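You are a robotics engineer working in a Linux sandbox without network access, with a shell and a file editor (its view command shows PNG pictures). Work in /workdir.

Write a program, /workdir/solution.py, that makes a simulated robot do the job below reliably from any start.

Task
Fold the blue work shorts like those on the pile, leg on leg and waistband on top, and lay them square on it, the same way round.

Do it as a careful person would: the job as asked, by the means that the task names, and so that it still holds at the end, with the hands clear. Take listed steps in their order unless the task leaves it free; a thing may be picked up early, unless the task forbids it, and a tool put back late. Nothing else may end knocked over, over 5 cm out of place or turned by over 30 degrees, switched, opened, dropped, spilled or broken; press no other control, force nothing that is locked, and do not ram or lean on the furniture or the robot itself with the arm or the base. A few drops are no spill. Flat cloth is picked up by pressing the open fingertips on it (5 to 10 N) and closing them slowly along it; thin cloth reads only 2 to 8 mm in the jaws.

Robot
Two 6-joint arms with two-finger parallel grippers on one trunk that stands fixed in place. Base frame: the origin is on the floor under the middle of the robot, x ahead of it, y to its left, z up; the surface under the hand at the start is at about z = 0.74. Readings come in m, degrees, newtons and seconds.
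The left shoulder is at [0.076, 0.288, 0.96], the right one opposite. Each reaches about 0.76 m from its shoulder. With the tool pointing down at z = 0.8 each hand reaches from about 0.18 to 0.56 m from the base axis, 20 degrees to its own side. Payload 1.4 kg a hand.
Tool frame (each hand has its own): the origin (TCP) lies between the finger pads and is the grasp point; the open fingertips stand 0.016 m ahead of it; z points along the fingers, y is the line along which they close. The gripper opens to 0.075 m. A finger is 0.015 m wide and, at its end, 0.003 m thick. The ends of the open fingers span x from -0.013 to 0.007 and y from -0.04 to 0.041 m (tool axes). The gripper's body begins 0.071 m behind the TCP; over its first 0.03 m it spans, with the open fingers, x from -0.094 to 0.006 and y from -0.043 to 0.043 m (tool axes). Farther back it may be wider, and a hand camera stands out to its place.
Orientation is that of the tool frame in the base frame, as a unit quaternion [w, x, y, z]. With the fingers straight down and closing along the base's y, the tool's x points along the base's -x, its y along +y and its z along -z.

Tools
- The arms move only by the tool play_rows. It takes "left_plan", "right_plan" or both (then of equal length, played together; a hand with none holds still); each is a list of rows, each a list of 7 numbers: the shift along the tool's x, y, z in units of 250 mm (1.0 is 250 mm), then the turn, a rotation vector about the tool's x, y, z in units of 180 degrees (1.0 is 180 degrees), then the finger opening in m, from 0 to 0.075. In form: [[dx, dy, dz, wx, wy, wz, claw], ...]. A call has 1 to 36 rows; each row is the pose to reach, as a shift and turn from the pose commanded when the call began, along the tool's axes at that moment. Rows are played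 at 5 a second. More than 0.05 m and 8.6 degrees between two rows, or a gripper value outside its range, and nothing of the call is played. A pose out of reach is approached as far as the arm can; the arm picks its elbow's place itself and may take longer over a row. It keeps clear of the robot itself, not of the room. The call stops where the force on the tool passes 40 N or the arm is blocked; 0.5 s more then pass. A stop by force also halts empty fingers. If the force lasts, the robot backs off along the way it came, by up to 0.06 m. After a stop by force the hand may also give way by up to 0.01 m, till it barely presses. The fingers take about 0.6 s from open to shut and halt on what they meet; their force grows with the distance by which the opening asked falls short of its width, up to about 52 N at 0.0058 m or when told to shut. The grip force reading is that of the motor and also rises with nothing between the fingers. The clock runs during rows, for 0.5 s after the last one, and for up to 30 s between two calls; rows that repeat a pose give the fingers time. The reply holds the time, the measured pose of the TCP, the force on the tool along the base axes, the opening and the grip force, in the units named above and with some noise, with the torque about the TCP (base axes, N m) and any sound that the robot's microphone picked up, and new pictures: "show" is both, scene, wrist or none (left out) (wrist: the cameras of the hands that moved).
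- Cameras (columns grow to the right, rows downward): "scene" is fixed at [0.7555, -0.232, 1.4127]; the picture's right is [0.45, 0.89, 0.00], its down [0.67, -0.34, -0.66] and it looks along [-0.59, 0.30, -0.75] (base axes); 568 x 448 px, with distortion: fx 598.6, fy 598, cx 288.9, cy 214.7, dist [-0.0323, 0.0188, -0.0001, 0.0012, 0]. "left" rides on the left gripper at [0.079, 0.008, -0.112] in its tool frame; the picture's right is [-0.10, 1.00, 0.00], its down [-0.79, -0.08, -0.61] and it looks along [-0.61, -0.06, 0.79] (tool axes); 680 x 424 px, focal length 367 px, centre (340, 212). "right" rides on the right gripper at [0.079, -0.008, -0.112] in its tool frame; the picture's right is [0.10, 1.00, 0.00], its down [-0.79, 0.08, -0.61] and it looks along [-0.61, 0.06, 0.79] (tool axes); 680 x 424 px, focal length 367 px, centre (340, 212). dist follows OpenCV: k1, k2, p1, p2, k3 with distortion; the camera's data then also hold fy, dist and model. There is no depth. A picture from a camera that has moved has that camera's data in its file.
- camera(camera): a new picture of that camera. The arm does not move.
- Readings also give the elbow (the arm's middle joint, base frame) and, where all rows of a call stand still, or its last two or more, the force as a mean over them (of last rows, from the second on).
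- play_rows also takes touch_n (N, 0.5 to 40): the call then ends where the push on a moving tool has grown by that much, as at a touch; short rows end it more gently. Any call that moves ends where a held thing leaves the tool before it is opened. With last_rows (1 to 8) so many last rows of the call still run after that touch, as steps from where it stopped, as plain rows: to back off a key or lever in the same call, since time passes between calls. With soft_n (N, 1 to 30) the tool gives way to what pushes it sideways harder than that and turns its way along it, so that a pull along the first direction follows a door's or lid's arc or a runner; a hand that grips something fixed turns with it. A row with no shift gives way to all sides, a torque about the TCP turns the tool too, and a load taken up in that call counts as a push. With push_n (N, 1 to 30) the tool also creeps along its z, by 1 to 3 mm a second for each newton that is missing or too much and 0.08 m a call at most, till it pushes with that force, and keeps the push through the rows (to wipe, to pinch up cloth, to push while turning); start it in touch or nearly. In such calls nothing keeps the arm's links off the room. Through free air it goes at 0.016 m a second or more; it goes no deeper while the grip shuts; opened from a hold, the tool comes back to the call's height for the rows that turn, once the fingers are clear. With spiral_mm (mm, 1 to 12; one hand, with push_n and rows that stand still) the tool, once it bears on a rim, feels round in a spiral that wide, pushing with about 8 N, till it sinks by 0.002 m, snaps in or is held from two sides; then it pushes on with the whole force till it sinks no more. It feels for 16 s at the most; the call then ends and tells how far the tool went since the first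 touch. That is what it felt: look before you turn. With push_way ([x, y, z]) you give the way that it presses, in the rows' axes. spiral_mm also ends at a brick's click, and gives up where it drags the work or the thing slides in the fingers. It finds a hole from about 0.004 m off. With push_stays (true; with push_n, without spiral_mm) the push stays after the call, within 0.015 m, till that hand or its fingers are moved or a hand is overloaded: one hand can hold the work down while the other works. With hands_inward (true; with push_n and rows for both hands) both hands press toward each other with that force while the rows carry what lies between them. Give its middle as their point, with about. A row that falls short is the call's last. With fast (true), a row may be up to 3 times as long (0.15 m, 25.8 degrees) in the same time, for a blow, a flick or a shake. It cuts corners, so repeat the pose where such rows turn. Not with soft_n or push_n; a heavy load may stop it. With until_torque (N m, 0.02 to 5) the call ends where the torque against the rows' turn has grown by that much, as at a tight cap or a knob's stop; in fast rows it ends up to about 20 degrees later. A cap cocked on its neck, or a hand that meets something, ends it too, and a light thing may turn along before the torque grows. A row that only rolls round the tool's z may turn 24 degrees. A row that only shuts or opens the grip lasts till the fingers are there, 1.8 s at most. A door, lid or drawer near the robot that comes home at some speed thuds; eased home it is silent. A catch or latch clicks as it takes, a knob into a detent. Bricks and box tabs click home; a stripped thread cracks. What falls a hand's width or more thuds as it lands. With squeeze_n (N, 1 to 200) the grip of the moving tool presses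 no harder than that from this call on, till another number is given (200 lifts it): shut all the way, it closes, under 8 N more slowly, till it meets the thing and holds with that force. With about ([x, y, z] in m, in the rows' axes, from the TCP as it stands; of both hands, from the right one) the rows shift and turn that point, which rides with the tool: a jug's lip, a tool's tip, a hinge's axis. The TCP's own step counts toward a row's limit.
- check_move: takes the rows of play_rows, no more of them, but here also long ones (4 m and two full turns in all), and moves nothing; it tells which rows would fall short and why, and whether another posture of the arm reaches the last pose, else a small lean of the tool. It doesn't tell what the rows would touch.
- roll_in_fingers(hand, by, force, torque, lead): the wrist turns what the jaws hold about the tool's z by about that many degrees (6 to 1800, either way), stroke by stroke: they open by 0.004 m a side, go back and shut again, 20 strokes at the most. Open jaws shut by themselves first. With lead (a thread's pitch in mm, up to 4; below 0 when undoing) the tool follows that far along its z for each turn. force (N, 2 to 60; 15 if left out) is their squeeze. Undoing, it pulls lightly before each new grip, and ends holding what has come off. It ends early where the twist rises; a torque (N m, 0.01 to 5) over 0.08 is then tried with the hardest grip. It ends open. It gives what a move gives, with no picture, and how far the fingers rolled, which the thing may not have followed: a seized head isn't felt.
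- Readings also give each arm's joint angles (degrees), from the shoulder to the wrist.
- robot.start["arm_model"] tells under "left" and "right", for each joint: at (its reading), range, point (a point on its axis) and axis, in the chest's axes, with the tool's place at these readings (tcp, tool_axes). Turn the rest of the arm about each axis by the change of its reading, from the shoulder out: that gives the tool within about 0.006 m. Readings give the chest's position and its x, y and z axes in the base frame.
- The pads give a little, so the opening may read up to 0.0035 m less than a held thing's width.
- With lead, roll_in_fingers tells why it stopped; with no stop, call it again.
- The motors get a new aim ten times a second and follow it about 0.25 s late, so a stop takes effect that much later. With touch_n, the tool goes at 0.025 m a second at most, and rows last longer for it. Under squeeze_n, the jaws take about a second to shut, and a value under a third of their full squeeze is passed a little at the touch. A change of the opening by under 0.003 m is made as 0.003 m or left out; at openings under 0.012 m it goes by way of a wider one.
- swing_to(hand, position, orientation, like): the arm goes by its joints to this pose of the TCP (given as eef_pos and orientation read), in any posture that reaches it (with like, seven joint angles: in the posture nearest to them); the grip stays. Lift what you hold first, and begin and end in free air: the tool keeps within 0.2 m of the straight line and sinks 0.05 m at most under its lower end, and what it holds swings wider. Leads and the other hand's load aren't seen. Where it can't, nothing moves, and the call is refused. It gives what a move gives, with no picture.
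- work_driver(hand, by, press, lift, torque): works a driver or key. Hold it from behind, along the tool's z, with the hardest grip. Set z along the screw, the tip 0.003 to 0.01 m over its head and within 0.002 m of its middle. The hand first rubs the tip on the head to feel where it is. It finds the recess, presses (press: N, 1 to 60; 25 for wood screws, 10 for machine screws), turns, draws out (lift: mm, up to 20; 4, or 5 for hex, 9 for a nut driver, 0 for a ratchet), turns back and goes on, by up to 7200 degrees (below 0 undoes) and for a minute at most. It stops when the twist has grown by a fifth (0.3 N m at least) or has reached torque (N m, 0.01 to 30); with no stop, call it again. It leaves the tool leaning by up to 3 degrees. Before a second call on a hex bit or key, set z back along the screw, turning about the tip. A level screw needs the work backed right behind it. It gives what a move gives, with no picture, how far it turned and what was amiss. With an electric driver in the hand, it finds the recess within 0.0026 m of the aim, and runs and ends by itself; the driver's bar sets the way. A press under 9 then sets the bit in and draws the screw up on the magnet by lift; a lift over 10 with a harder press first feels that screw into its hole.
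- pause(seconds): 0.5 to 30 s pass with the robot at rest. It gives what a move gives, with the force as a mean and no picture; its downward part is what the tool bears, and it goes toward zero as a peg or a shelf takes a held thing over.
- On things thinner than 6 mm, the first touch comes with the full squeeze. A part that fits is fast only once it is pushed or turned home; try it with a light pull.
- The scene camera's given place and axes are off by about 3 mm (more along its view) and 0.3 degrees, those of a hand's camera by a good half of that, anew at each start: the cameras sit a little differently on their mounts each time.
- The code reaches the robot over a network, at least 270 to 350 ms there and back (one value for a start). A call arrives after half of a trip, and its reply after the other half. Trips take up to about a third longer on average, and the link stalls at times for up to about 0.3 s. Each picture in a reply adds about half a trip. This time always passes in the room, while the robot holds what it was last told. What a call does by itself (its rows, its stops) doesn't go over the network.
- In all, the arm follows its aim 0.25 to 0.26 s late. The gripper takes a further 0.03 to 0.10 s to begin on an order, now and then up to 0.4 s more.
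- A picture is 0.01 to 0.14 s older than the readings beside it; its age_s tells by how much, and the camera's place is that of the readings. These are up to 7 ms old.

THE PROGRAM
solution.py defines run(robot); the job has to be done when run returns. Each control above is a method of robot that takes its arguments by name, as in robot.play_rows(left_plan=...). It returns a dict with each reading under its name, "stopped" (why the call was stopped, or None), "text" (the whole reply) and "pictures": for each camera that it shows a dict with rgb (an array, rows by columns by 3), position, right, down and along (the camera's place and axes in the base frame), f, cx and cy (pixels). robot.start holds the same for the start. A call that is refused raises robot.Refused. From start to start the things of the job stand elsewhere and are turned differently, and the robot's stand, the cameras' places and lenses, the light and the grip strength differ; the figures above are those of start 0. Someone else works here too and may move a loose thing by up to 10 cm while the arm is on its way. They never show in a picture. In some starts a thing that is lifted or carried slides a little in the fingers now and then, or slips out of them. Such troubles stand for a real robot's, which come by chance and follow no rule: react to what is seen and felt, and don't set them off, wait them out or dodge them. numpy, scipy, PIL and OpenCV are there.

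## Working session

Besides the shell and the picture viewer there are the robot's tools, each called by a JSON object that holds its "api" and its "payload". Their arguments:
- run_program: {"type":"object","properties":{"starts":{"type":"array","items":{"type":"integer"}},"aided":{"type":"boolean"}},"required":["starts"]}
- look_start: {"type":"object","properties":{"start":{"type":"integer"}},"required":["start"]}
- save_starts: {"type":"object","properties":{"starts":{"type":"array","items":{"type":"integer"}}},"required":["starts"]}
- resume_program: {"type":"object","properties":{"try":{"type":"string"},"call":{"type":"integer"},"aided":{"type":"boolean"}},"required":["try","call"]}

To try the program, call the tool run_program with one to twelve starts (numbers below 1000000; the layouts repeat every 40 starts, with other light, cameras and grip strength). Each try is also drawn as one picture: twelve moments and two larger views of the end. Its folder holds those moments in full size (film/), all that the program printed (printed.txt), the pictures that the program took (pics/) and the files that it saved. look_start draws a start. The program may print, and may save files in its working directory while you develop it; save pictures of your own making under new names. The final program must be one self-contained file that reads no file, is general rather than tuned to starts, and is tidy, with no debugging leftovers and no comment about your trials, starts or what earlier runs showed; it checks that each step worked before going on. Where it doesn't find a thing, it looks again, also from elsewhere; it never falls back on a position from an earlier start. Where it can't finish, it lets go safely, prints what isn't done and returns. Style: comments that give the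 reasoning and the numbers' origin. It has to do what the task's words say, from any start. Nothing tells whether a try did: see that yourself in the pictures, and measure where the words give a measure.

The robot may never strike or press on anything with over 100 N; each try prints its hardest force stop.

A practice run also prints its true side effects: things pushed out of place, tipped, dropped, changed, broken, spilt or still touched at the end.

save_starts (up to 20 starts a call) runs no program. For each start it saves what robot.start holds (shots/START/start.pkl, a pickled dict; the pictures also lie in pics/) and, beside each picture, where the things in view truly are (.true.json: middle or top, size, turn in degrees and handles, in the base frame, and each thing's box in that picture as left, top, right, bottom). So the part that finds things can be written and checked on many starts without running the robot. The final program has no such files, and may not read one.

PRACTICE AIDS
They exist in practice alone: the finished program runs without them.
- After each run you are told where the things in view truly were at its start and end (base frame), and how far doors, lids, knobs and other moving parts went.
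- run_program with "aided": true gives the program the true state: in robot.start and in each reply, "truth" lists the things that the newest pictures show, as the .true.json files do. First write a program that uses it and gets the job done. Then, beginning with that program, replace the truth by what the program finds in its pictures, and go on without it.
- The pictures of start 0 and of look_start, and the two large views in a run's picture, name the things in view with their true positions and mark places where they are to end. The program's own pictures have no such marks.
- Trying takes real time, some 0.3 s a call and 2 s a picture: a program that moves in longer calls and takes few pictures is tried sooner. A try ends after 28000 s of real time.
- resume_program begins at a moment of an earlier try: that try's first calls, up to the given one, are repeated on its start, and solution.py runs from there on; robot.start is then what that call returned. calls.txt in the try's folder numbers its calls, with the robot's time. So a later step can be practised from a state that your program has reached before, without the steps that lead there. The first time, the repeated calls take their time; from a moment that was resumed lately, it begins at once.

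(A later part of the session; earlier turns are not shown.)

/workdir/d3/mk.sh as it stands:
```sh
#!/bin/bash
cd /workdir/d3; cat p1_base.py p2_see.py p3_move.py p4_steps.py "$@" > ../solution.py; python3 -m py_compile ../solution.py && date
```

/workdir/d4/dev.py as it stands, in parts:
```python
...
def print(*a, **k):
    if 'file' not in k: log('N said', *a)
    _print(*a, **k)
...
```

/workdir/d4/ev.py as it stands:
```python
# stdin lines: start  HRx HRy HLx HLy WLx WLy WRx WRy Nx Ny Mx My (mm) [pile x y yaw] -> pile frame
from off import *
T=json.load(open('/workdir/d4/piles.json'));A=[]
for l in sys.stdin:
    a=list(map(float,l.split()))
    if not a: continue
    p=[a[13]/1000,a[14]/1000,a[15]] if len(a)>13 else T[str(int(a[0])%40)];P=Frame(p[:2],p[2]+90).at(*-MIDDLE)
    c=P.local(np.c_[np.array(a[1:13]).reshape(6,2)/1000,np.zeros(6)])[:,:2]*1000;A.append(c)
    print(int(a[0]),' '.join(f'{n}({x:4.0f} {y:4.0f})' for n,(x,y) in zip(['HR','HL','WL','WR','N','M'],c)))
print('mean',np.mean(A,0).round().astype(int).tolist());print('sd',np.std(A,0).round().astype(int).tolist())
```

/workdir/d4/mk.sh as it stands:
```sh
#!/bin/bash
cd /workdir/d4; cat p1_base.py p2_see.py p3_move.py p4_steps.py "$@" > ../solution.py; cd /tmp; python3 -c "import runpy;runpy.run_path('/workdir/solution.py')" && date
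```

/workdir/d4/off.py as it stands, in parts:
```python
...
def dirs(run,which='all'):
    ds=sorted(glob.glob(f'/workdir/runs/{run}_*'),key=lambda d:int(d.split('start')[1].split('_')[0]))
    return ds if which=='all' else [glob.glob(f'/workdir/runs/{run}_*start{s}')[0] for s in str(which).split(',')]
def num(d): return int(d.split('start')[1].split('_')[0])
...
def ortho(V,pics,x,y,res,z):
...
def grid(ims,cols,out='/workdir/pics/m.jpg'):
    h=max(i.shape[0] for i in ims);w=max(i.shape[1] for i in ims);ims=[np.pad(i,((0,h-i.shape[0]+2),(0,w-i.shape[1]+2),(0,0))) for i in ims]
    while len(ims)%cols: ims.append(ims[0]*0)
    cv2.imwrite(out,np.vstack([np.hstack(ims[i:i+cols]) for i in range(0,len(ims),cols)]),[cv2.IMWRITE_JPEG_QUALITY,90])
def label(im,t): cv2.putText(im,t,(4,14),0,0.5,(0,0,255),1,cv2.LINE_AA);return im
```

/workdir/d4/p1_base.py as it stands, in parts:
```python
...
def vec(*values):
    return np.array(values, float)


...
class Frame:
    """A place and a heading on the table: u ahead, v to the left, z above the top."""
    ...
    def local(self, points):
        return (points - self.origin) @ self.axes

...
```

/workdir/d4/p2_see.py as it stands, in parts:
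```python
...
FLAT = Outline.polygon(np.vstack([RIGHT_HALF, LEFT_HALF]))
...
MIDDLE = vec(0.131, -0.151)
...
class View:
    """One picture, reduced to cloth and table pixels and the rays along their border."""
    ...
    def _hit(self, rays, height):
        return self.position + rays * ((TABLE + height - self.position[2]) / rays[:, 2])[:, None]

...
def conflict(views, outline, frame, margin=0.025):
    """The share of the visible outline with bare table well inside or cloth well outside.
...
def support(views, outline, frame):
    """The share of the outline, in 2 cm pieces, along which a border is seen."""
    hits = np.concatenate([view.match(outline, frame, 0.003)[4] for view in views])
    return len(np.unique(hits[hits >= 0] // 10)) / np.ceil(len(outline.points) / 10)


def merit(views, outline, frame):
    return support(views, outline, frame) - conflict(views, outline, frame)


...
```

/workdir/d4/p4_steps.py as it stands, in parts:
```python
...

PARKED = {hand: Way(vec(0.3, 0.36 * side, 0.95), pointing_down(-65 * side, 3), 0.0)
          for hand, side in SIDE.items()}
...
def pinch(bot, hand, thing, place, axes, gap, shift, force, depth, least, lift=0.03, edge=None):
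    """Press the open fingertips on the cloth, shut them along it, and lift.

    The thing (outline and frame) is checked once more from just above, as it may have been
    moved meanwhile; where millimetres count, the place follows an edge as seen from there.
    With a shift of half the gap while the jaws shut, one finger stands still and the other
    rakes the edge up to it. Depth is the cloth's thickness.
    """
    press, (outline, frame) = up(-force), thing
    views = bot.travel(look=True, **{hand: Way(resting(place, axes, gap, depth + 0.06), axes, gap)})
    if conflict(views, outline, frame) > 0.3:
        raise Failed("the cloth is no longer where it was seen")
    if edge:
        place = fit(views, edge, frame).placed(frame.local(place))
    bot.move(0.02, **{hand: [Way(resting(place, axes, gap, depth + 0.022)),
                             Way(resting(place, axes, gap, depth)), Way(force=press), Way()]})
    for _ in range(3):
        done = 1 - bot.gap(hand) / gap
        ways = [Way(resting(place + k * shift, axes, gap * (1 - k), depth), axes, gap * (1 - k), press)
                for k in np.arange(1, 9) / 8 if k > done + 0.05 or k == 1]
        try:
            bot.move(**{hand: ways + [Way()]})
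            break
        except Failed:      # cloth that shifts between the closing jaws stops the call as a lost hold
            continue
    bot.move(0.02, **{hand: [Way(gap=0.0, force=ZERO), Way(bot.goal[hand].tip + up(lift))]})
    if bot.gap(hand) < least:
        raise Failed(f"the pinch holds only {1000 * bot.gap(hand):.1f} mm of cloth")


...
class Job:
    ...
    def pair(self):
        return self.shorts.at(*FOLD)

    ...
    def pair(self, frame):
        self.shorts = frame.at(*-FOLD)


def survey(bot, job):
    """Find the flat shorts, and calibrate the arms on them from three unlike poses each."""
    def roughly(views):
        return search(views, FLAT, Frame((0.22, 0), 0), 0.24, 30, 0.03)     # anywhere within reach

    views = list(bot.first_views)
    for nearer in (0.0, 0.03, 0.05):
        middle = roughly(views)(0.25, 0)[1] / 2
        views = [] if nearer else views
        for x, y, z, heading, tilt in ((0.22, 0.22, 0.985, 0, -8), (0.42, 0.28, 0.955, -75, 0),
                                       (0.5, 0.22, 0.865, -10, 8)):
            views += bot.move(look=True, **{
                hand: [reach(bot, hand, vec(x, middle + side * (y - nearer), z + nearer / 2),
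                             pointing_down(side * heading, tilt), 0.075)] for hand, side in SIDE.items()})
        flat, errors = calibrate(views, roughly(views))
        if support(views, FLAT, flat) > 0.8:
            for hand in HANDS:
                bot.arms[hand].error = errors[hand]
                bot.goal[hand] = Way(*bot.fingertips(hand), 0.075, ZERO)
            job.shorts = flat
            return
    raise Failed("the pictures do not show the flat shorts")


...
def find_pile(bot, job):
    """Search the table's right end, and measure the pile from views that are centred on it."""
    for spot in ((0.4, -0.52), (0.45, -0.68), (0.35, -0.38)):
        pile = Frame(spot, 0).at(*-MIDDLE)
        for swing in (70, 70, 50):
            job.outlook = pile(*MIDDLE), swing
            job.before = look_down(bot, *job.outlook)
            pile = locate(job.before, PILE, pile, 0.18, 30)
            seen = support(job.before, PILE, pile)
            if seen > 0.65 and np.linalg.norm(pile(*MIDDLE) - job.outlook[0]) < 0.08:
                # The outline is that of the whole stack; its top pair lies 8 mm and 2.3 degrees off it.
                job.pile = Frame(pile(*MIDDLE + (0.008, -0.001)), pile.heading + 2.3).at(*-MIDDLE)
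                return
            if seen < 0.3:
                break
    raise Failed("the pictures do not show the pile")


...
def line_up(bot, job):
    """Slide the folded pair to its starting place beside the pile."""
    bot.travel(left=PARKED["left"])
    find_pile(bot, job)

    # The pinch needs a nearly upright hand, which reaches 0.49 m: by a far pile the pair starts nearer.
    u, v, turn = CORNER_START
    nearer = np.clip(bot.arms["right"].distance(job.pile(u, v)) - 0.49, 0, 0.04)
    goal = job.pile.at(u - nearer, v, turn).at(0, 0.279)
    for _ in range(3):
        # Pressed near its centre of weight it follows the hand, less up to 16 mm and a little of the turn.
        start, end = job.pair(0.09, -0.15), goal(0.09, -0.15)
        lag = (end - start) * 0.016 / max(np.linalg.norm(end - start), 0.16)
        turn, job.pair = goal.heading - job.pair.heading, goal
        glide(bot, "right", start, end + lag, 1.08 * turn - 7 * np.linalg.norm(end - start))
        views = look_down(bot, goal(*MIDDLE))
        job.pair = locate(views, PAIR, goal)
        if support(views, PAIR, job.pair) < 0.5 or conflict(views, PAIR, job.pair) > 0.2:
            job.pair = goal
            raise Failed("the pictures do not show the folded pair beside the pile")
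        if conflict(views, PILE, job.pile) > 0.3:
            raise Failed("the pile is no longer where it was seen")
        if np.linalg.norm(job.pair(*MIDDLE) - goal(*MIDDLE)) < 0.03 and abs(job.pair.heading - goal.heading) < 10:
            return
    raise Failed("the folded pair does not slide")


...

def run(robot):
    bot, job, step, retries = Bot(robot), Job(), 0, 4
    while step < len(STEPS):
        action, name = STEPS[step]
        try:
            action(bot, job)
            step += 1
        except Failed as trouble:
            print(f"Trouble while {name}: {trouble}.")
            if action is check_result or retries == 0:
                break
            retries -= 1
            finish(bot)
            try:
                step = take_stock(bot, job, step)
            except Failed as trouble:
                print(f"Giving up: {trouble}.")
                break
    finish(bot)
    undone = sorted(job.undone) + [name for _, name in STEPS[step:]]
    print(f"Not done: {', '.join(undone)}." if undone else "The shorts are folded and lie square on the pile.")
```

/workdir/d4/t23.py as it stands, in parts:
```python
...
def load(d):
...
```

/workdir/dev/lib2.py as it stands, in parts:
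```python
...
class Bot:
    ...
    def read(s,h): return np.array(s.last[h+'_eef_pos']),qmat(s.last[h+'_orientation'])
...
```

{"api": "run_program", "payload": {"starts": [1012,1013,1014,1015,1016,1017,1018,1019,1020,1021,1022,1023]}}

```text
start 1012: the program ran to its end; ended at 207 s after 65 calls; force stops 0; side effects: none; picture: runs/028_start1012/film.png
truly, at the start (base frame, m): blue work shorts middle [0.426, 0.05, 0.743], its own corners (two of the hem, then the upper outer ends) [[0.685, -0.25, 0.746], [0.641, 0.383, 0.746], [0.171, 0.231, 0.747], [0.199, -0.161, 0.751]], the middle of its top edge [0.185, 0.033, 0.742], 100% lying open
truly, at the end (base frame, m): blue work shorts middle [0.365, -0.477, 0.781], its own corners (two of the hem, then the upper outer ends) [[0.503, -0.607, 0.776], [0.488, -0.613, 0.792], [0.526, -0.465, 0.774], [0.514, -0.484, 0.788]], the middle of its top edge [0.457, -0.304, 0.798], 31% lying open; folded blue shorts middle [0.393, -0.484, 0.764], turned -71.0 degrees; folded blue shorts middle [0.37, -0.479, 0.748], turned -74.0 degrees
The shorts are folded and lie square on the pile.

start 1013: the program ran to its end; ended at 208 s after 65 calls; force stops 0; side effects: none; picture: runs/028_start1013/film.png
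truly, at the start (base frame, m): blue work shorts middle [0.426, 0.0, 0.743], its own corners (two of the hem, then the upper outer ends) [[0.685, -0.3, 0.746], [0.641, 0.333, 0.746], [0.171, 0.181, 0.747], [0.199, -0.211, 0.751]], the middle of its top edge [0.185, -0.017, 0.742], 100% lying open
truly, at the end (base frame, m): blue work shorts middle [0.375, -0.489, 0.781], its own corners (two of the hem, then the upper outer ends) [[0.475, -0.651, 0.774], [0.458, -0.66, 0.788], [0.53, -0.515, 0.776], [0.513, -0.537, 0.785]], the middle of its top edge [0.507, -0.351, 0.801], 31% lying open; folded blue shorts middle [0.4, -0.506, 0.764], turned -89.0 degrees; folded blue shorts middle [0.38, -0.509, 0.748], turned -92.0 degrees
The shorts are folded and lie square on the pile.

start 1014: the program ran to its end; ended at 218 s after 67 calls; force stops 0; side effects: none; picture: runs/028_start1014/film.png
truly, at the start (base frame, m): blue work shorts middle [0.476, 0.1, 0.743], its own corners (two of the hem, then the upper outer ends) [[0.735, -0.2, 0.746], [0.691, 0.433, 0.746], [0.221, 0.281, 0.747], [0.249, -0.111, 0.751]], the middle of its top edge [0.235, 0.083, 0.742], 100% lying open; folded blue shorts middle [0.452, -0.412, 0.764], turned -73.0 degrees; folded blue shorts middle [0.432, -0.408, 0.748], turned -76.0 degrees
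truly, at the end (base frame, m): blue work shorts middle [0.429, -0.402, 0.782], its own corners (two of the hem, then the upper outer ends) [[0.564, -0.536, 0.774], [0.557, -0.544, 0.788], [0.586, -0.397, 0.774], [0.568, -0.414, 0.799]], the middle of its top edge [0.523, -0.239, 0.8], 30% lying open; folded blue shorts middle [0.452, -0.412, 0.764], turned -73.0 degrees; folded blue shorts middle [0.432, -0.408, 0.748], turned -76.0 degrees
The shorts are folded and lie square on the pile.

start 1015: the program ran to its end; ended at 208 s after 66 calls; force stops 0; side effects: none; picture: runs/028_start1015/film.png
truly, at the start (base frame, m): blue work shorts middle [0.426, -0.05, 0.743], its own corners (two of the hem, then the upper outer ends) [[0.685, -0.35, 0.746], [0.641, 0.283, 0.746], [0.171, 0.131, 0.747], [0.199, -0.261, 0.751]], the middle of its top edge [0.185, -0.067, 0.742], 100% lying open; folded blue shorts middle [0.397, -0.581, 0.764], turned -72.0 degrees; folded blue shorts middle [0.375, -0.576, 0.748], turned -75.0 degrees
truly, at the end (base frame, m): blue work shorts middle [0.382, -0.562, 0.781], its own corners (two of the hem, then the upper outer ends) [[0.521, -0.694, 0.771], [0.504, -0.697, 0.792], [0.537, -0.535, 0.779], [0.53, -0.581, 0.78]], the middle of its top edge [0.477, -0.404, 0.802], 31% lying open; folded blue shorts middle [0.375, -0.576, 0.748], turned -75.0 degrees
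The shorts are folded and lie square on the pile.

start 1016: the program ran to its end; ended at 210 s after 65 calls; force stops 0; side effects: none; picture: runs/028_start1016/film.png
truly, at the start (base frame, m): blue work shorts middle [0.426, 0.0, 0.743], its own corners (two of the hem, then the upper outer ends) [[0.685, -0.3, 0.746], [0.641, 0.333, 0.746], [0.171, 0.181, 0.747], [0.199, -0.211, 0.751]], the middle of its top edge [0.185, -0.017, 0.742], 100% lying open; folded blue shorts middle [0.403, -0.537, 0.764], turned -95.0 degrees; folded blue shorts middle [0.384, -0.53, 0.748], turned -98.0 degrees
truly, at the end (base frame, m): blue work shorts middle [0.391, -0.521, 0.782], its own corners (two of the hem, then the upper outer ends) [[0.46, -0.697, 0.772], [0.442, -0.701, 0.787], [0.54, -0.57, 0.773], [0.517, -0.6, 0.786]], the middle of its top edge [0.546, -0.422, 0.801], 31% lying open; folded blue shorts middle [0.403, -0.537, 0.764], turned -95.0 degrees; folded blue shorts middle [0.384, -0.53, 0.748], turned -98.0 degrees
The shorts are folded and lie square on the pile.

start 1017: the program ran to its end; ended at 209 s after 65 calls; force stops 0; side effects: none; picture: runs/028_start1017/film.png
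truly, at the start (base frame, m): blue work shorts middle [0.426, 0.0, 0.743], its own corners (two of the hem, then the upper outer ends) [[0.685, -0.3, 0.746], [0.641, 0.333, 0.746], [0.171, 0.181, 0.747], [0.199, -0.211, 0.751]], the middle of its top edge [0.185, -0.017, 0.742], 100% lying open; folded blue shorts middle [0.381, -0.518, 0.764], turned -84.0 degrees; folded blue shorts middle [0.363, -0.518, 0.748], turned -86.0 degrees
truly, at the end (base frame, m): blue work shorts middle [0.36, -0.502, 0.782], its own corners (two of the hem, then the upper outer ends) [[0.472, -0.661, 0.772], [0.457, -0.655, 0.794], [0.511, -0.521, 0.778], [0.497, -0.554, 0.782]], the middle of its top edge [0.487, -0.375, 0.799], 30% lying open; folded blue shorts middle [0.381, -0.518, 0.764], turned -84.0 degrees; folded blue shorts middle [0.363, -0.518, 0.748], turned -86.0 degrees
The shorts are folded and lie square on the pile.

start 1018: the program ran to its end; ended at 210 s after 65 calls; force stops 0; side effects: none; picture: runs/028_start1018/film.png
truly, at the start (base frame, m): blue work shorts middle [0.442, 0.065, 0.743], its own corners (two of the hem, then the upper outer ends) [[0.714, -0.223, 0.747], [0.642, 0.407, 0.747], [0.179, 0.234, 0.747], [0.225, -0.156, 0.751]], the middle of its top edge [0.202, 0.037, 0.742], 100% lying open
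truly, at the end (base frame, m): blue work shorts middle [0.387, -0.53, 0.781], its own corners (two of the hem, then the upper outer ends) [[0.503, -0.678, 0.773], [0.496, -0.68, 0.791], [0.548, -0.532, 0.774], [0.533, -0.562, 0.782]], the middle of its top edge [0.502, -0.379, 0.801], 31% lying open; folded blue shorts middle [0.405, -0.541, 0.764], turned -76.0 degrees; folded blue shorts middle [0.387, -0.538, 0.748], turned -79.0 degrees
The shorts are folded and lie square on the pile.

start 1019: the program ran to its end; ended at 224 s after 71 calls; force stops 0; side effects: none; picture: runs/028_start1019/film.png
truly, at the start (base frame, m): blue work shorts middle [0.476, -0.1, 0.743], its own corners (two of the hem, then the upper outer ends) [[0.735, -0.4, 0.746], [0.691, 0.233, 0.746], [0.221, 0.081, 0.747], [0.249, -0.311, 0.751]], the middle of its top edge [0.235, -0.117, 0.742], 100% lying open
truly, at the end (base frame, m): blue work shorts middle [0.452, -0.607, 0.782], its own corners (two of the hem, then the upper outer ends) [[0.467, -0.794, 0.774], [0.459, -0.791, 0.789], [0.577, -0.701, 0.774], [0.559, -0.706, 0.792]], the middle of its top edge [0.63, -0.545, 0.802], 30% lying open; folded blue shorts middle [0.466, -0.62, 0.764], turned -109.0 degrees; folded blue shorts middle [0.458, -0.604, 0.748], turned -112.0 degrees
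The shorts are folded and lie square on the pile.

start 1020: the program ran to its end; ended at 204 s after 65 calls; force stops 0; side effects: none; picture: runs/028_start1020/film.png
truly, at the start (base frame, m): blue work shorts middle [0.426, 0.0, 0.743], its own corners (two of the hem, then the upper outer ends) [[0.685, -0.3, 0.746], [0.641, 0.333, 0.746], [0.171, 0.181, 0.747], [0.199, -0.211, 0.751]], the middle of its top edge [0.185, -0.017, 0.742], 100% lying open; folded blue shorts middle [0.372, -0.554, 0.764], turned -98.0 degrees; folded blue shorts middle [0.354, -0.545, 0.748], turned -100.0 degrees
truly, at the end (base frame, m): blue work shorts middle [0.358, -0.528, 0.782], its own corners (two of the hem, then the upper outer ends) [[0.432, -0.704, 0.774], [0.412, -0.708, 0.79], [0.504, -0.573, 0.775], [0.48, -0.604, 0.79]], the middle of its top edge [0.506, -0.424, 0.8], 30% lying open; folded blue shorts middle [0.371, -0.554, 0.764], turned -98.0 degrees; folded blue shorts middle [0.354, -0.545, 0.748], turned -100.0 degrees
The shorts are folded and lie square on the pile.

start 1021: the program ran to its end; ended at 223 s after 67 calls; force stops 0; side effects: none; picture: runs/028_start1021/film.png
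truly, at the start (base frame, m): blue work shorts middle [0.426, -0.1, 0.743], its own corners (two of the hem, then the upper outer ends) [[0.685, -0.4, 0.746], [0.641, 0.233, 0.746], [0.171, 0.081, 0.747], [0.199, -0.311, 0.751]], the middle of its top edge [0.185, -0.117, 0.742], 100% lying open; folded blue shorts middle [0.425, -0.629, 0.764], turned -88.0 degrees
truly, at the end (base frame, m): blue work shorts middle [0.411, -0.608, 0.782], its own corners (two of the hem, then the upper outer ends) [[0.508, -0.771, 0.773], [0.5, -0.777, 0.788], [0.559, -0.643, 0.775], [0.547, -0.657, 0.788]], the middle of its top edge [0.545, -0.478, 0.8], 30% lying open; folded blue shorts middle [0.425, -0.629, 0.764], turned -88.0 degrees; folded blue shorts middle [0.405, -0.632, 0.748], turned -91.0 degrees
The shorts are folded and lie square on the pile.

start 1022: the program ran to its end; ended at 220 s after 67 calls; force stops 0; side effects: none; picture: runs/028_start1022/film.png
truly, at the start (base frame, m): blue work shorts middle [0.426, -0.1, 0.743], its own corners (two of the hem, then the upper outer ends) [[0.685, -0.4, 0.746], [0.641, 0.233, 0.746], [0.171, 0.081, 0.747], [0.199, -0.311, 0.751]], the middle of its top edge [0.185, -0.117, 0.742], 100% lying open; folded blue shorts middle [0.382, -0.611, 0.764], turned -76.0 degrees; folded blue shorts middle [0.364, -0.608, 0.748], turned -79.0 degrees
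truly, at the end (base frame, m): blue work shorts middle [0.371, -0.591, 0.782], its own corners (two of the hem, then the upper outer ends) [[0.482, -0.745, 0.775], [0.477, -0.74, 0.792], [0.53, -0.594, 0.775], [0.519, -0.617, 0.784]], the middle of its top edge [0.488, -0.435, 0.799], 31% lying open; folded blue shorts middle [0.382, -0.611, 0.764], turned -76.0 degrees; folded blue shorts middle [0.364, -0.608, 0.748], turned -79.0 degrees
The shorts are folded and lie square on the pile.

start 1023: the program ran to its end; ended at 211 s after 65 calls; force stops 0; side effects: none; picture: runs/028_start1023/film.png
truly, at the start (base frame, m): blue work shorts middle [0.426, 0.0, 0.743], its own corners (two of the hem, then the upper outer ends) [[0.685, -0.3, 0.746], [0.641, 0.333, 0.746], [0.171, 0.181, 0.747], [0.199, -0.211, 0.751]], the middle of its top edge [0.185, -0.017, 0.742], 100% lying open
truly, at the end (base frame, m): blue work shorts middle [0.383, -0.513, 0.782], its own corners (two of the hem, then the upper outer ends) [[0.477, -0.677, 0.775], [0.47, -0.678, 0.789], [0.533, -0.548, 0.778], [0.517, -0.567, 0.795]], the middle of its top edge [0.519, -0.386, 0.801], 30% lying open; folded blue shorts middle [0.407, -0.531, 0.764], turned -91.0 degrees; folded blue shorts middle [0.387, -0.532, 0.748], turned -93.0 degrees
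The shorts are folded and lie square on the pile.
```

```bash
cd /workdir/d4; cat > e028.txt <<'E'
1012 503 -607 488 -613 526 -465 514 -484 457 -304 365 -477 393 -484 -71
1013 475 -651 458 -660 530 -515 513 -537 507 -351 375 -489 400 -506 -89
1014 564 -536 557 -544 586 -397 568 -414 523 -239 429 -402 452 -412 -73
1015 521 -694 504 -697 537 -535 530 -581 477 -404 382 -562 397 -581 -72
1016 460 -697 442 -701 540 -570 517 -600 546 -422 391 -521 403 -537 -95
1017 472 -661 457 -655 511 -521 497 -554 487 -375 360 -502 381 -518 -84
1018 503 -678 496 -680 548 -532 533 -562 502 -379 387 -530 405 -541 -76
1019 467 -794 459 -791 577 -701 559 -706 630 -545 452 -607 466 -620 -109
1020 432 -704 412 -708 504 -573 480 -604 506 -424 358 -528 372 -554 -98
1021 508 -771 500 -777 559 -643 547 -657 545 -478 411 -608 425 -629 -88
1022 482 -745 477 -740 530 -594 519 -617 488 -435 371 -591 382 -611 -76
1023 477 -677 470 -678 533 -548 517 -567 519 -386 383 -513 407 -531 -91
E
python3 ev.py < e028.txt
cat > fin.py <<'E'
# fin.py RUN starts cols which res : last right-hand pictures of a tidy-build run, rectified at the pile's top (camera places uncorrected)
from off import *
ims=[];res=float(sys.argv[5])
for d in dirs(sys.argv[1],sys.argv[2]):
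    for w in map(int,sys.argv[4].split(',')):
        f=sorted(glob.glob(d+'/pics/*_right.png'))[w];p=json.load(open(f[:-3]+'json'));p['rgb']=cv2.imread(f)[:,:,::-1].copy();v=View(p)
        c=v._hit(v.border@v.axes,0.04);m=np.median(c,0);c=c[np.linalg.norm(c-m,axis=1)<0.28];m=(c.min(0)+c.max(0))/2
        ims.append(label(ortho([v],[p['rgb']],m[0]+vec(-.2,.2),m[1]+vec(-.21,.21),res,0.045),f'{num(d)}'))
grid(ims,int(sys.argv[3]))
E
python3 fin.py 028 all 4 -1 0.0011
```

```text
1012 HR( 195 -303) HL( 179 -304) WL( 263 -176) WR( 245 -190) N( 250   -2) M( 107 -135)
1013 HR( 203 -297) HL( 186 -306) WL( 261 -162) WR( 243 -184) N( 241    2) M( 106 -134)
1014 HR( 202 -302) HL( 193 -308) WL( 264 -176) WR( 241 -187) N( 249   -6) M( 112 -135)
1015 HR( 214 -297) HL( 197 -294) WL( 278 -151) WR( 257 -192) N( 262   -7) M( 123 -128)
1016 HR( 202 -305) HL( 184 -311) WL( 270 -172) WR( 250 -204) N( 263  -24) M( 118 -136)
1017 HR( 207 -303) HL( 192 -295) WL( 260 -168) WR( 243 -199) N( 251  -20) M( 112 -133)
1018 HR( 193 -308) HL( 186 -308) WL( 272 -177) WR( 250 -202) N( 264  -17) M( 116 -136)
1019 HR( 189 -315) HL( 180 -315) WL( 262 -191) WR( 247 -202) N( 262  -27) M( 114 -143)
1020 HR( 211 -291) HL( 192 -298) WL( 264 -151) WR( 245 -185) N( 246   -4) M( 114 -127)
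1021 HR( 209 -296) HL( 201 -302) WL( 264 -170) WR( 252 -183) N( 256   -4) M( 118 -130)
1022 HR( 196 -305) HL( 192 -299) WL( 279 -170) WR( 262 -190) N( 276   -6) M( 125 -129)
1023 HR( 204 -296) HL( 197 -297) WL( 257 -166) WR( 242 -185) N( 240   -4) M( 107 -133)
mean [[202, -302], [190, -303], [266, -169], [248, -192], [255, -10], [114, -133]]
sd [[7, 6], [7, 6], [7, 11], [6, 7], [10, 9], [6, 4]]
```

View /workdir/pics/m.jpg

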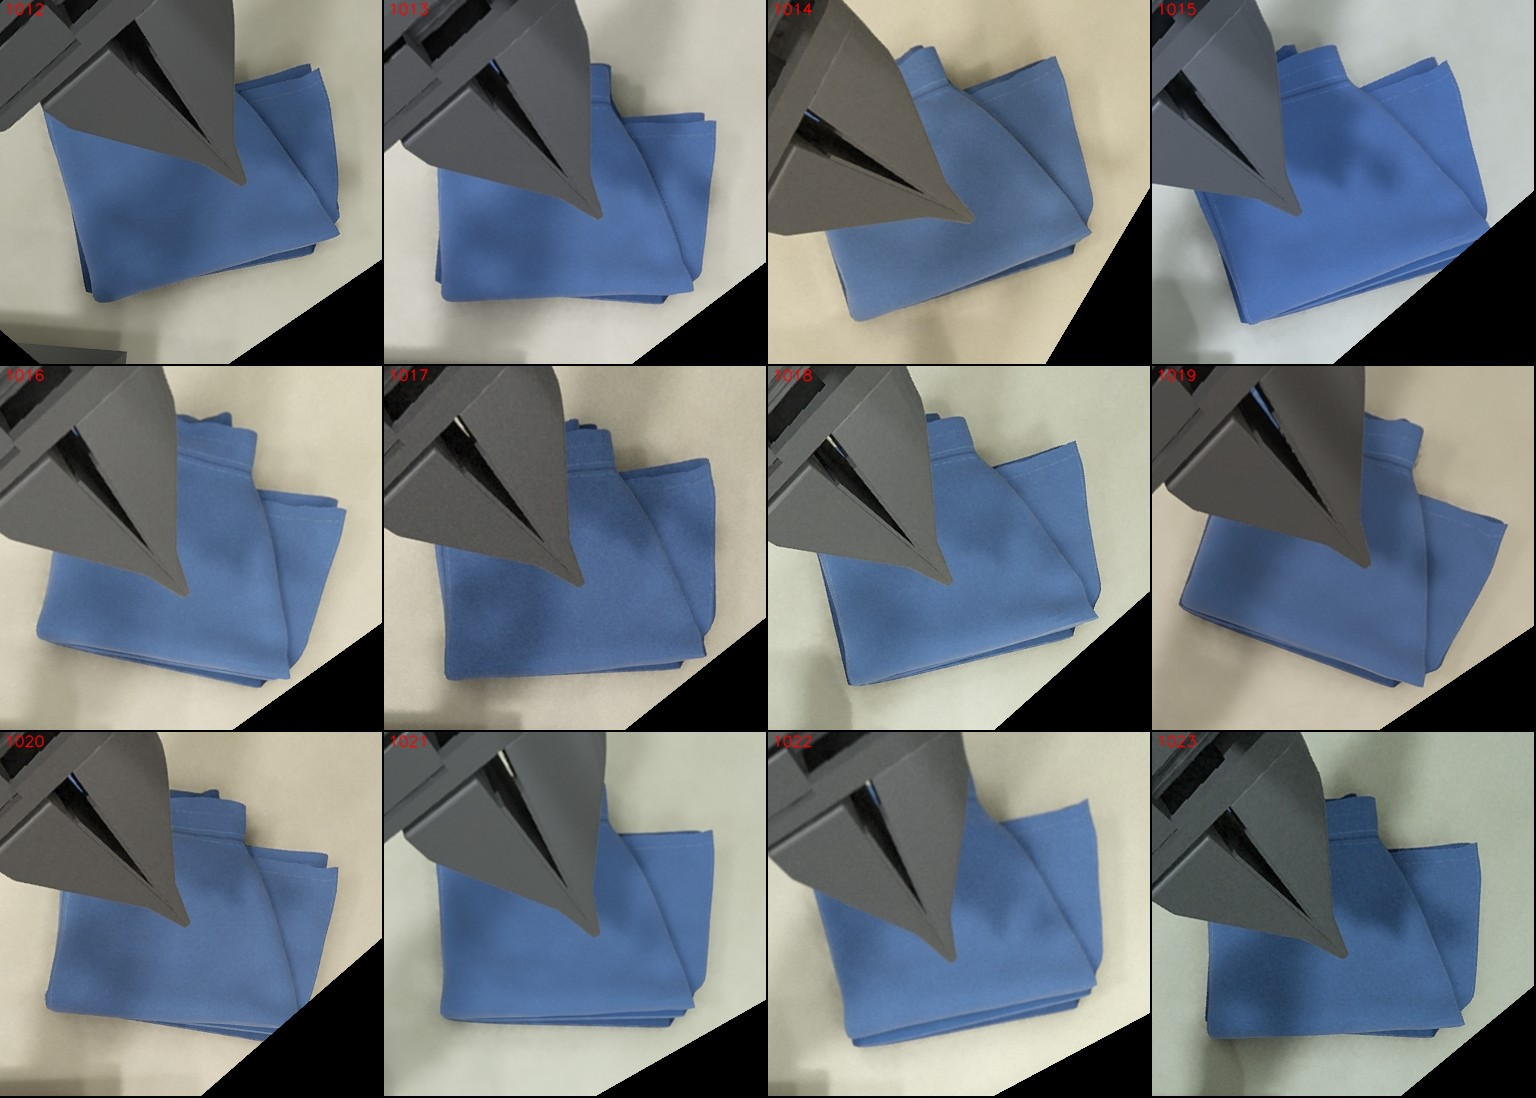

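```bash
cd /workdir/d4; python3 fin.py 028 all 4 -2 0.00125
```

```text
(no output)
```

View /workdir/pics/m.jpg

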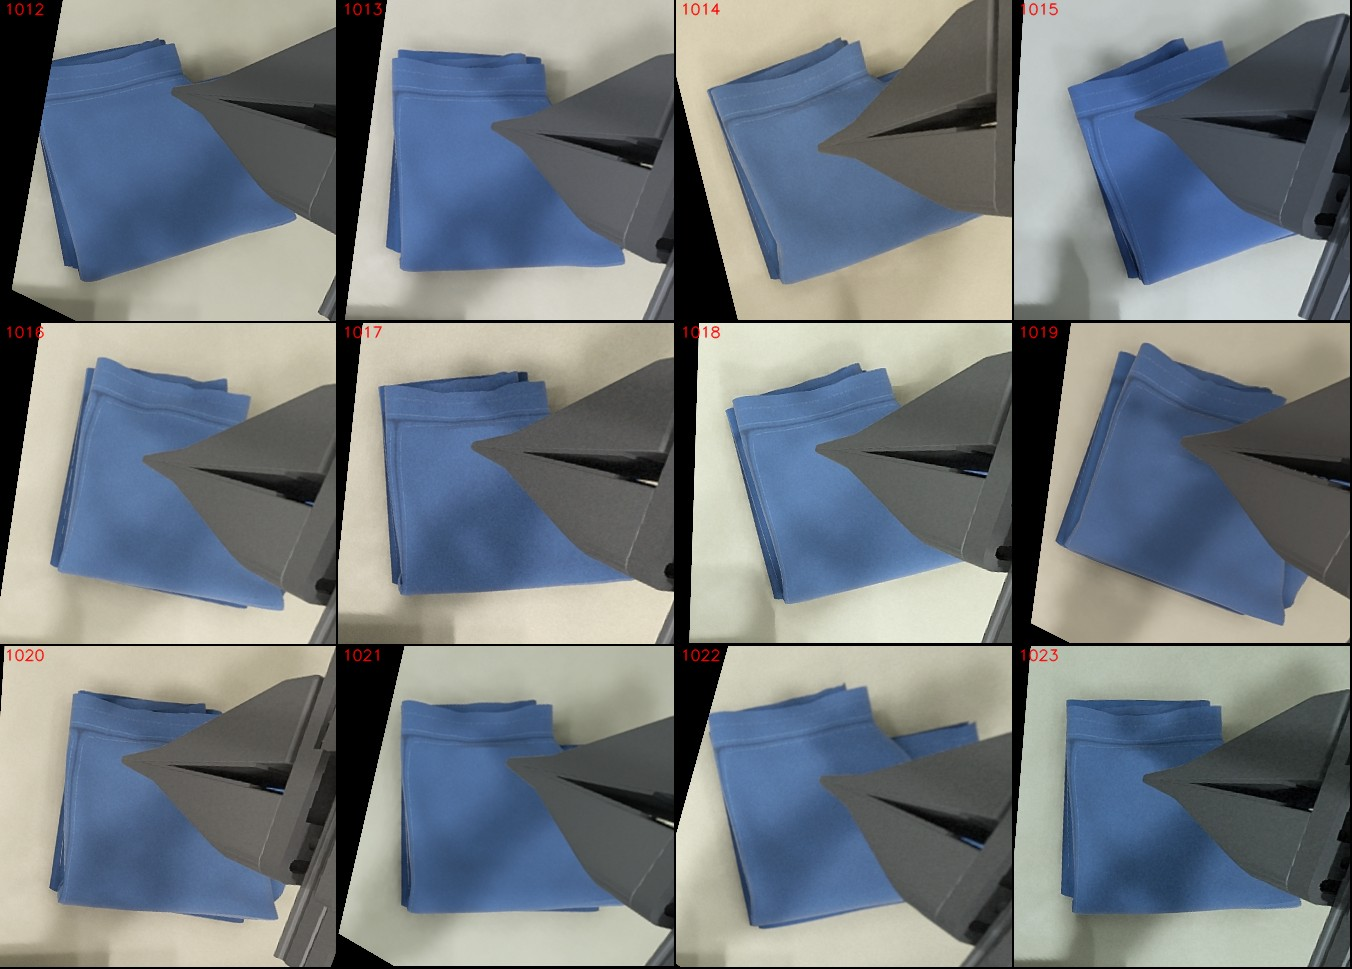

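```bash
cd /workdir/d4; python3 - <<'E'
import pickle,glob
for f in sorted(glob.glob('/workdir/runs/024_start62/s*checkresult_r.pkl'))[-1:]:
    for t in pickle.load(open(f,'rb'))['read']['truth']: print({k:v for k,v in t.items() if k not in('box',)})
E
cat > t41.py <<'E'
from off import *
A=[]
for run in sys.argv[1].split(','):
  for d in dirs(run):
    fs=sorted(glob.glob(f'{d}/s???_checkresult_r.pkl'))
    if not fs: continue
    T=sum([pickle.load(open(f,'rb'))['read'].get('truth',[]) for f in fs],[]);S=[t for t in T if 'own_corners' in t];Q=[t for t in T if 'folded' in t['name'] and t['centre'][2]>0.755]
    if not S or not Q: continue
    P=Frame(Q[0]['centre'],Q[0]['yaw']+90);s=S[-1];c=P.local(np.array(s['corners']+s['own_corners']+[s['neck']]))[:,:2]*1000;lo,hi=c.min(0),c.max(0)
    A.append(np.r_[lo[0],hi[0],lo[1],hi[1],hi-lo]);print(run,num(d),A[-1].round().astype(int),end=' | ' if len(A)%3 else '\n')
A=np.array(A);print('\nmean',A.mean(0).round(),'sd',A.std(0).round(),'min',A.min(0).round(),'max',A.max(0).round())
E
python3 t41.py 023,024,026
```

```text
{'name': 'blue work shorts', 'centre': [0.37, -0.59, 0.782], 'corners': [[0.287, -0.758, 0.785], [0.486, -0.739, 0.774], [0.483, -0.424, 0.789], [0.225, -0.486, 0.778]], 'top_z': 0.802, 'own_corners': [[0.486, -0.739, 0.774], [0.477, -0.742, 0.791], [0.532, -0.58, 0.777], [0.516, -0.62, 0.785]], 'lies_open': 0.31, 'neck': [0.482, -0.438, 0.802]}
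{'name': 'folded blue shorts', 'centre': [0.382, -0.611, 0.764], 'size': [0.317, 0.278, 0.016], 'yaw': -76.0, 'tilt': 0, 'foot_top_z': [0.756, 0.772]}
{'name': 'folded blue shorts', 'centre': [0.364, -0.608, 0.748], 'size': [0.317, 0.278, 0.016], 'yaw': -79.0, 'tilt': 0, 'foot_top_z': [0.737, 0.758]}
023 41 [-141  126 -160  152  266  312] | 023 42 [-136  142 -162  156  277  318] | 023 43 [-137  138 -161  161  274  322]
023 44 [-137  138 -164  155  275  319] | 023 45 [-136  132 -158  154  268  312] | 023 75 [-121  160 -152  163  281  315]
023 92 [-140  139 -173  149  279  322] | 023 114 [-135  146 -175  146  280  321] | 023 139 [-144  147 -145  167  290  312]
023 152 [-142  124 -160  150  266  310] | 023 159 [-134  137 -145  155  271  301] | 024 62 [-128  153 -150  159  281  309]
024 80 [-136  133 -147  164  268  311] | 024 115 [-133  149 -154  160  282  314] | 024 132 [-137  140 -172  149  277  321]
024 144 [-136  137 -161  157  273  318] | 024 154 [-136  138 -159  148  275  307] | 024 179 [-140  138 -152  158  278  310]
024 185 [-153  131 -144  165  284  309] | 024 192 [-137  130 -162  155  267  317] | 024 199 [-148  133 -155  159  281  314]
024 219 [-138  132 -154  153  270  308] | 024 225 [-146  128 -155  155  274  310] | 026 1 [-138  133 -156  156  271  312]
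026 3 [-134  147 -152  155  281  307] | 026 4 [-127  140 -160  147  267  307] | 026 5 [-131  131 -148  150  262  298]
026 6 [-139  138 -151  164  277  315] | 026 8 [-139  132 -156  154  272  311] | 026 9 [-137  144 -152  153  281  305]
026 10 [-143  131 -151  150  274  301] | 026 11 [-118  165 -158  153  283  310] | 
mean [-137.  138. -156.  155.  275.  312.] sd [7. 9. 8. 6. 6. 6.] min [-153.  124. -175.  146.  262.  298.] max [-118.  165. -144.  167.  290.  322.]
```

```bash
cd /workdir/d4; cp ../solution.py old9/solution_028.py; python3 - <<'E'
s=open('p4_steps.py').read()
def rep(a,b):
    global s
    assert s.count(a)==1,a
    s=s.replace(a,b)
rep('''PARKED = {hand:''','''# Out of the way: 0.2 m above the table, each hand on its own side.
PARKED = {hand:''')
rep('''    if conflict(views, outline, frame) > 0.3:
''','''    if conflict(views, outline, frame) > 0.3:   # lenient, as so near a view holds little of the outline
''')
rep('''        if support(views, FLAT, flat) > 0.8:
''','''        if support(views, FLAT, flat) > 0.8:    # between them, the views see nearly all of the outline
''')
rep('''    """Search the table's right end, and measure the pile from views that are centred on it."""
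''','''    """Search the table's right end, and measure the pile from views that are centred on it.

    The spots cover what the right hand reaches there. A partial fit, of 0.3 of the outline
    or more, centres the next look; with less the search goes on to the next spot.
    """
''')
rep('''        # Pressed near its centre of weight it follows the hand, less up to 16 mm and a little of the turn.
''','''        # Pressed near its centre of weight it follows the hand, less up to 16 mm and 8 % of the
        # turn, as the cloth gives; on its way it also swings left by 7 degrees a metre.
''')
rep('''        if np.linalg.norm(job.pair(*MIDDLE) - goal(*MIDDLE)) < 0.03 and abs(job.pair.heading - goal.heading) < 10:
''','''        # Roughly is enough here: the pull starts from where the pair is seen and swings it square.
        if np.linalg.norm(job.pair(*MIDDLE) - goal(*MIDDLE)) < 0.03 and abs(job.pair.heading - goal.heading) < 10:
''')
rep('''def run(robot):
''','''def run(robot):
    """Take the steps in turn. After a failure, let go, look afresh and go on, four times at most."""
''')
open('p4_steps.py','w').write(s)
s=open('p2_see.py').read()
rep('''def merit(views, outline, frame):
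''','''def merit(views, outline, frame):
    """How well the outline fits there, for choosing between frames."""
''')
open('p2_see.py','w').write(s)
E
./mk.sh; python3 - <<'E'
import ast
def norm(f):
    t=ast.parse(open(f).read())
    for n in ast.walk(t):
        if isinstance(n,(ast.FunctionDef,ast.ClassDef,ast.Module)) and ast.get_docstring(n): n.body=n.body[1:]
    return ast.dump(t)
print('same code:',norm('/workdir/solution.py')==norm('/workdir/d4/old9/solution_028.py'))
t=ast.parse(open('/workdir/solution.py').read());used=[n.id for n in ast.walk(t) if isinstance(n,ast.Name) and isinstance(n.ctx,ast.Load)]+[n.attr for n in ast.walk(t) if isinstance(n,ast.Attribute) and isinstance(n.ctx,ast.Load)]
defs={n.name for n in ast.walk(t) if isinstance(n,(ast.FunctionDef,ast.ClassDef))}|{n.id for n in ast.walk(t) if isinstance(n,ast.Name) and isinstance(n.ctx,ast.Store)}|{n.attr for n in ast.walk(t) if isinstance(n,ast.Attribute) and isinstance(n.ctx,ast.Store)}
print('unused:',sorted(d for d in defs if d not in used))
E
awk 'length>120' ../solution.py | wc -l; wc -l ../solution.py
```

```text
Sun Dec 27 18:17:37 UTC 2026
same code: True
unused: ['_', '__call__', '__init__']
0
1119 ../solution.py
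```

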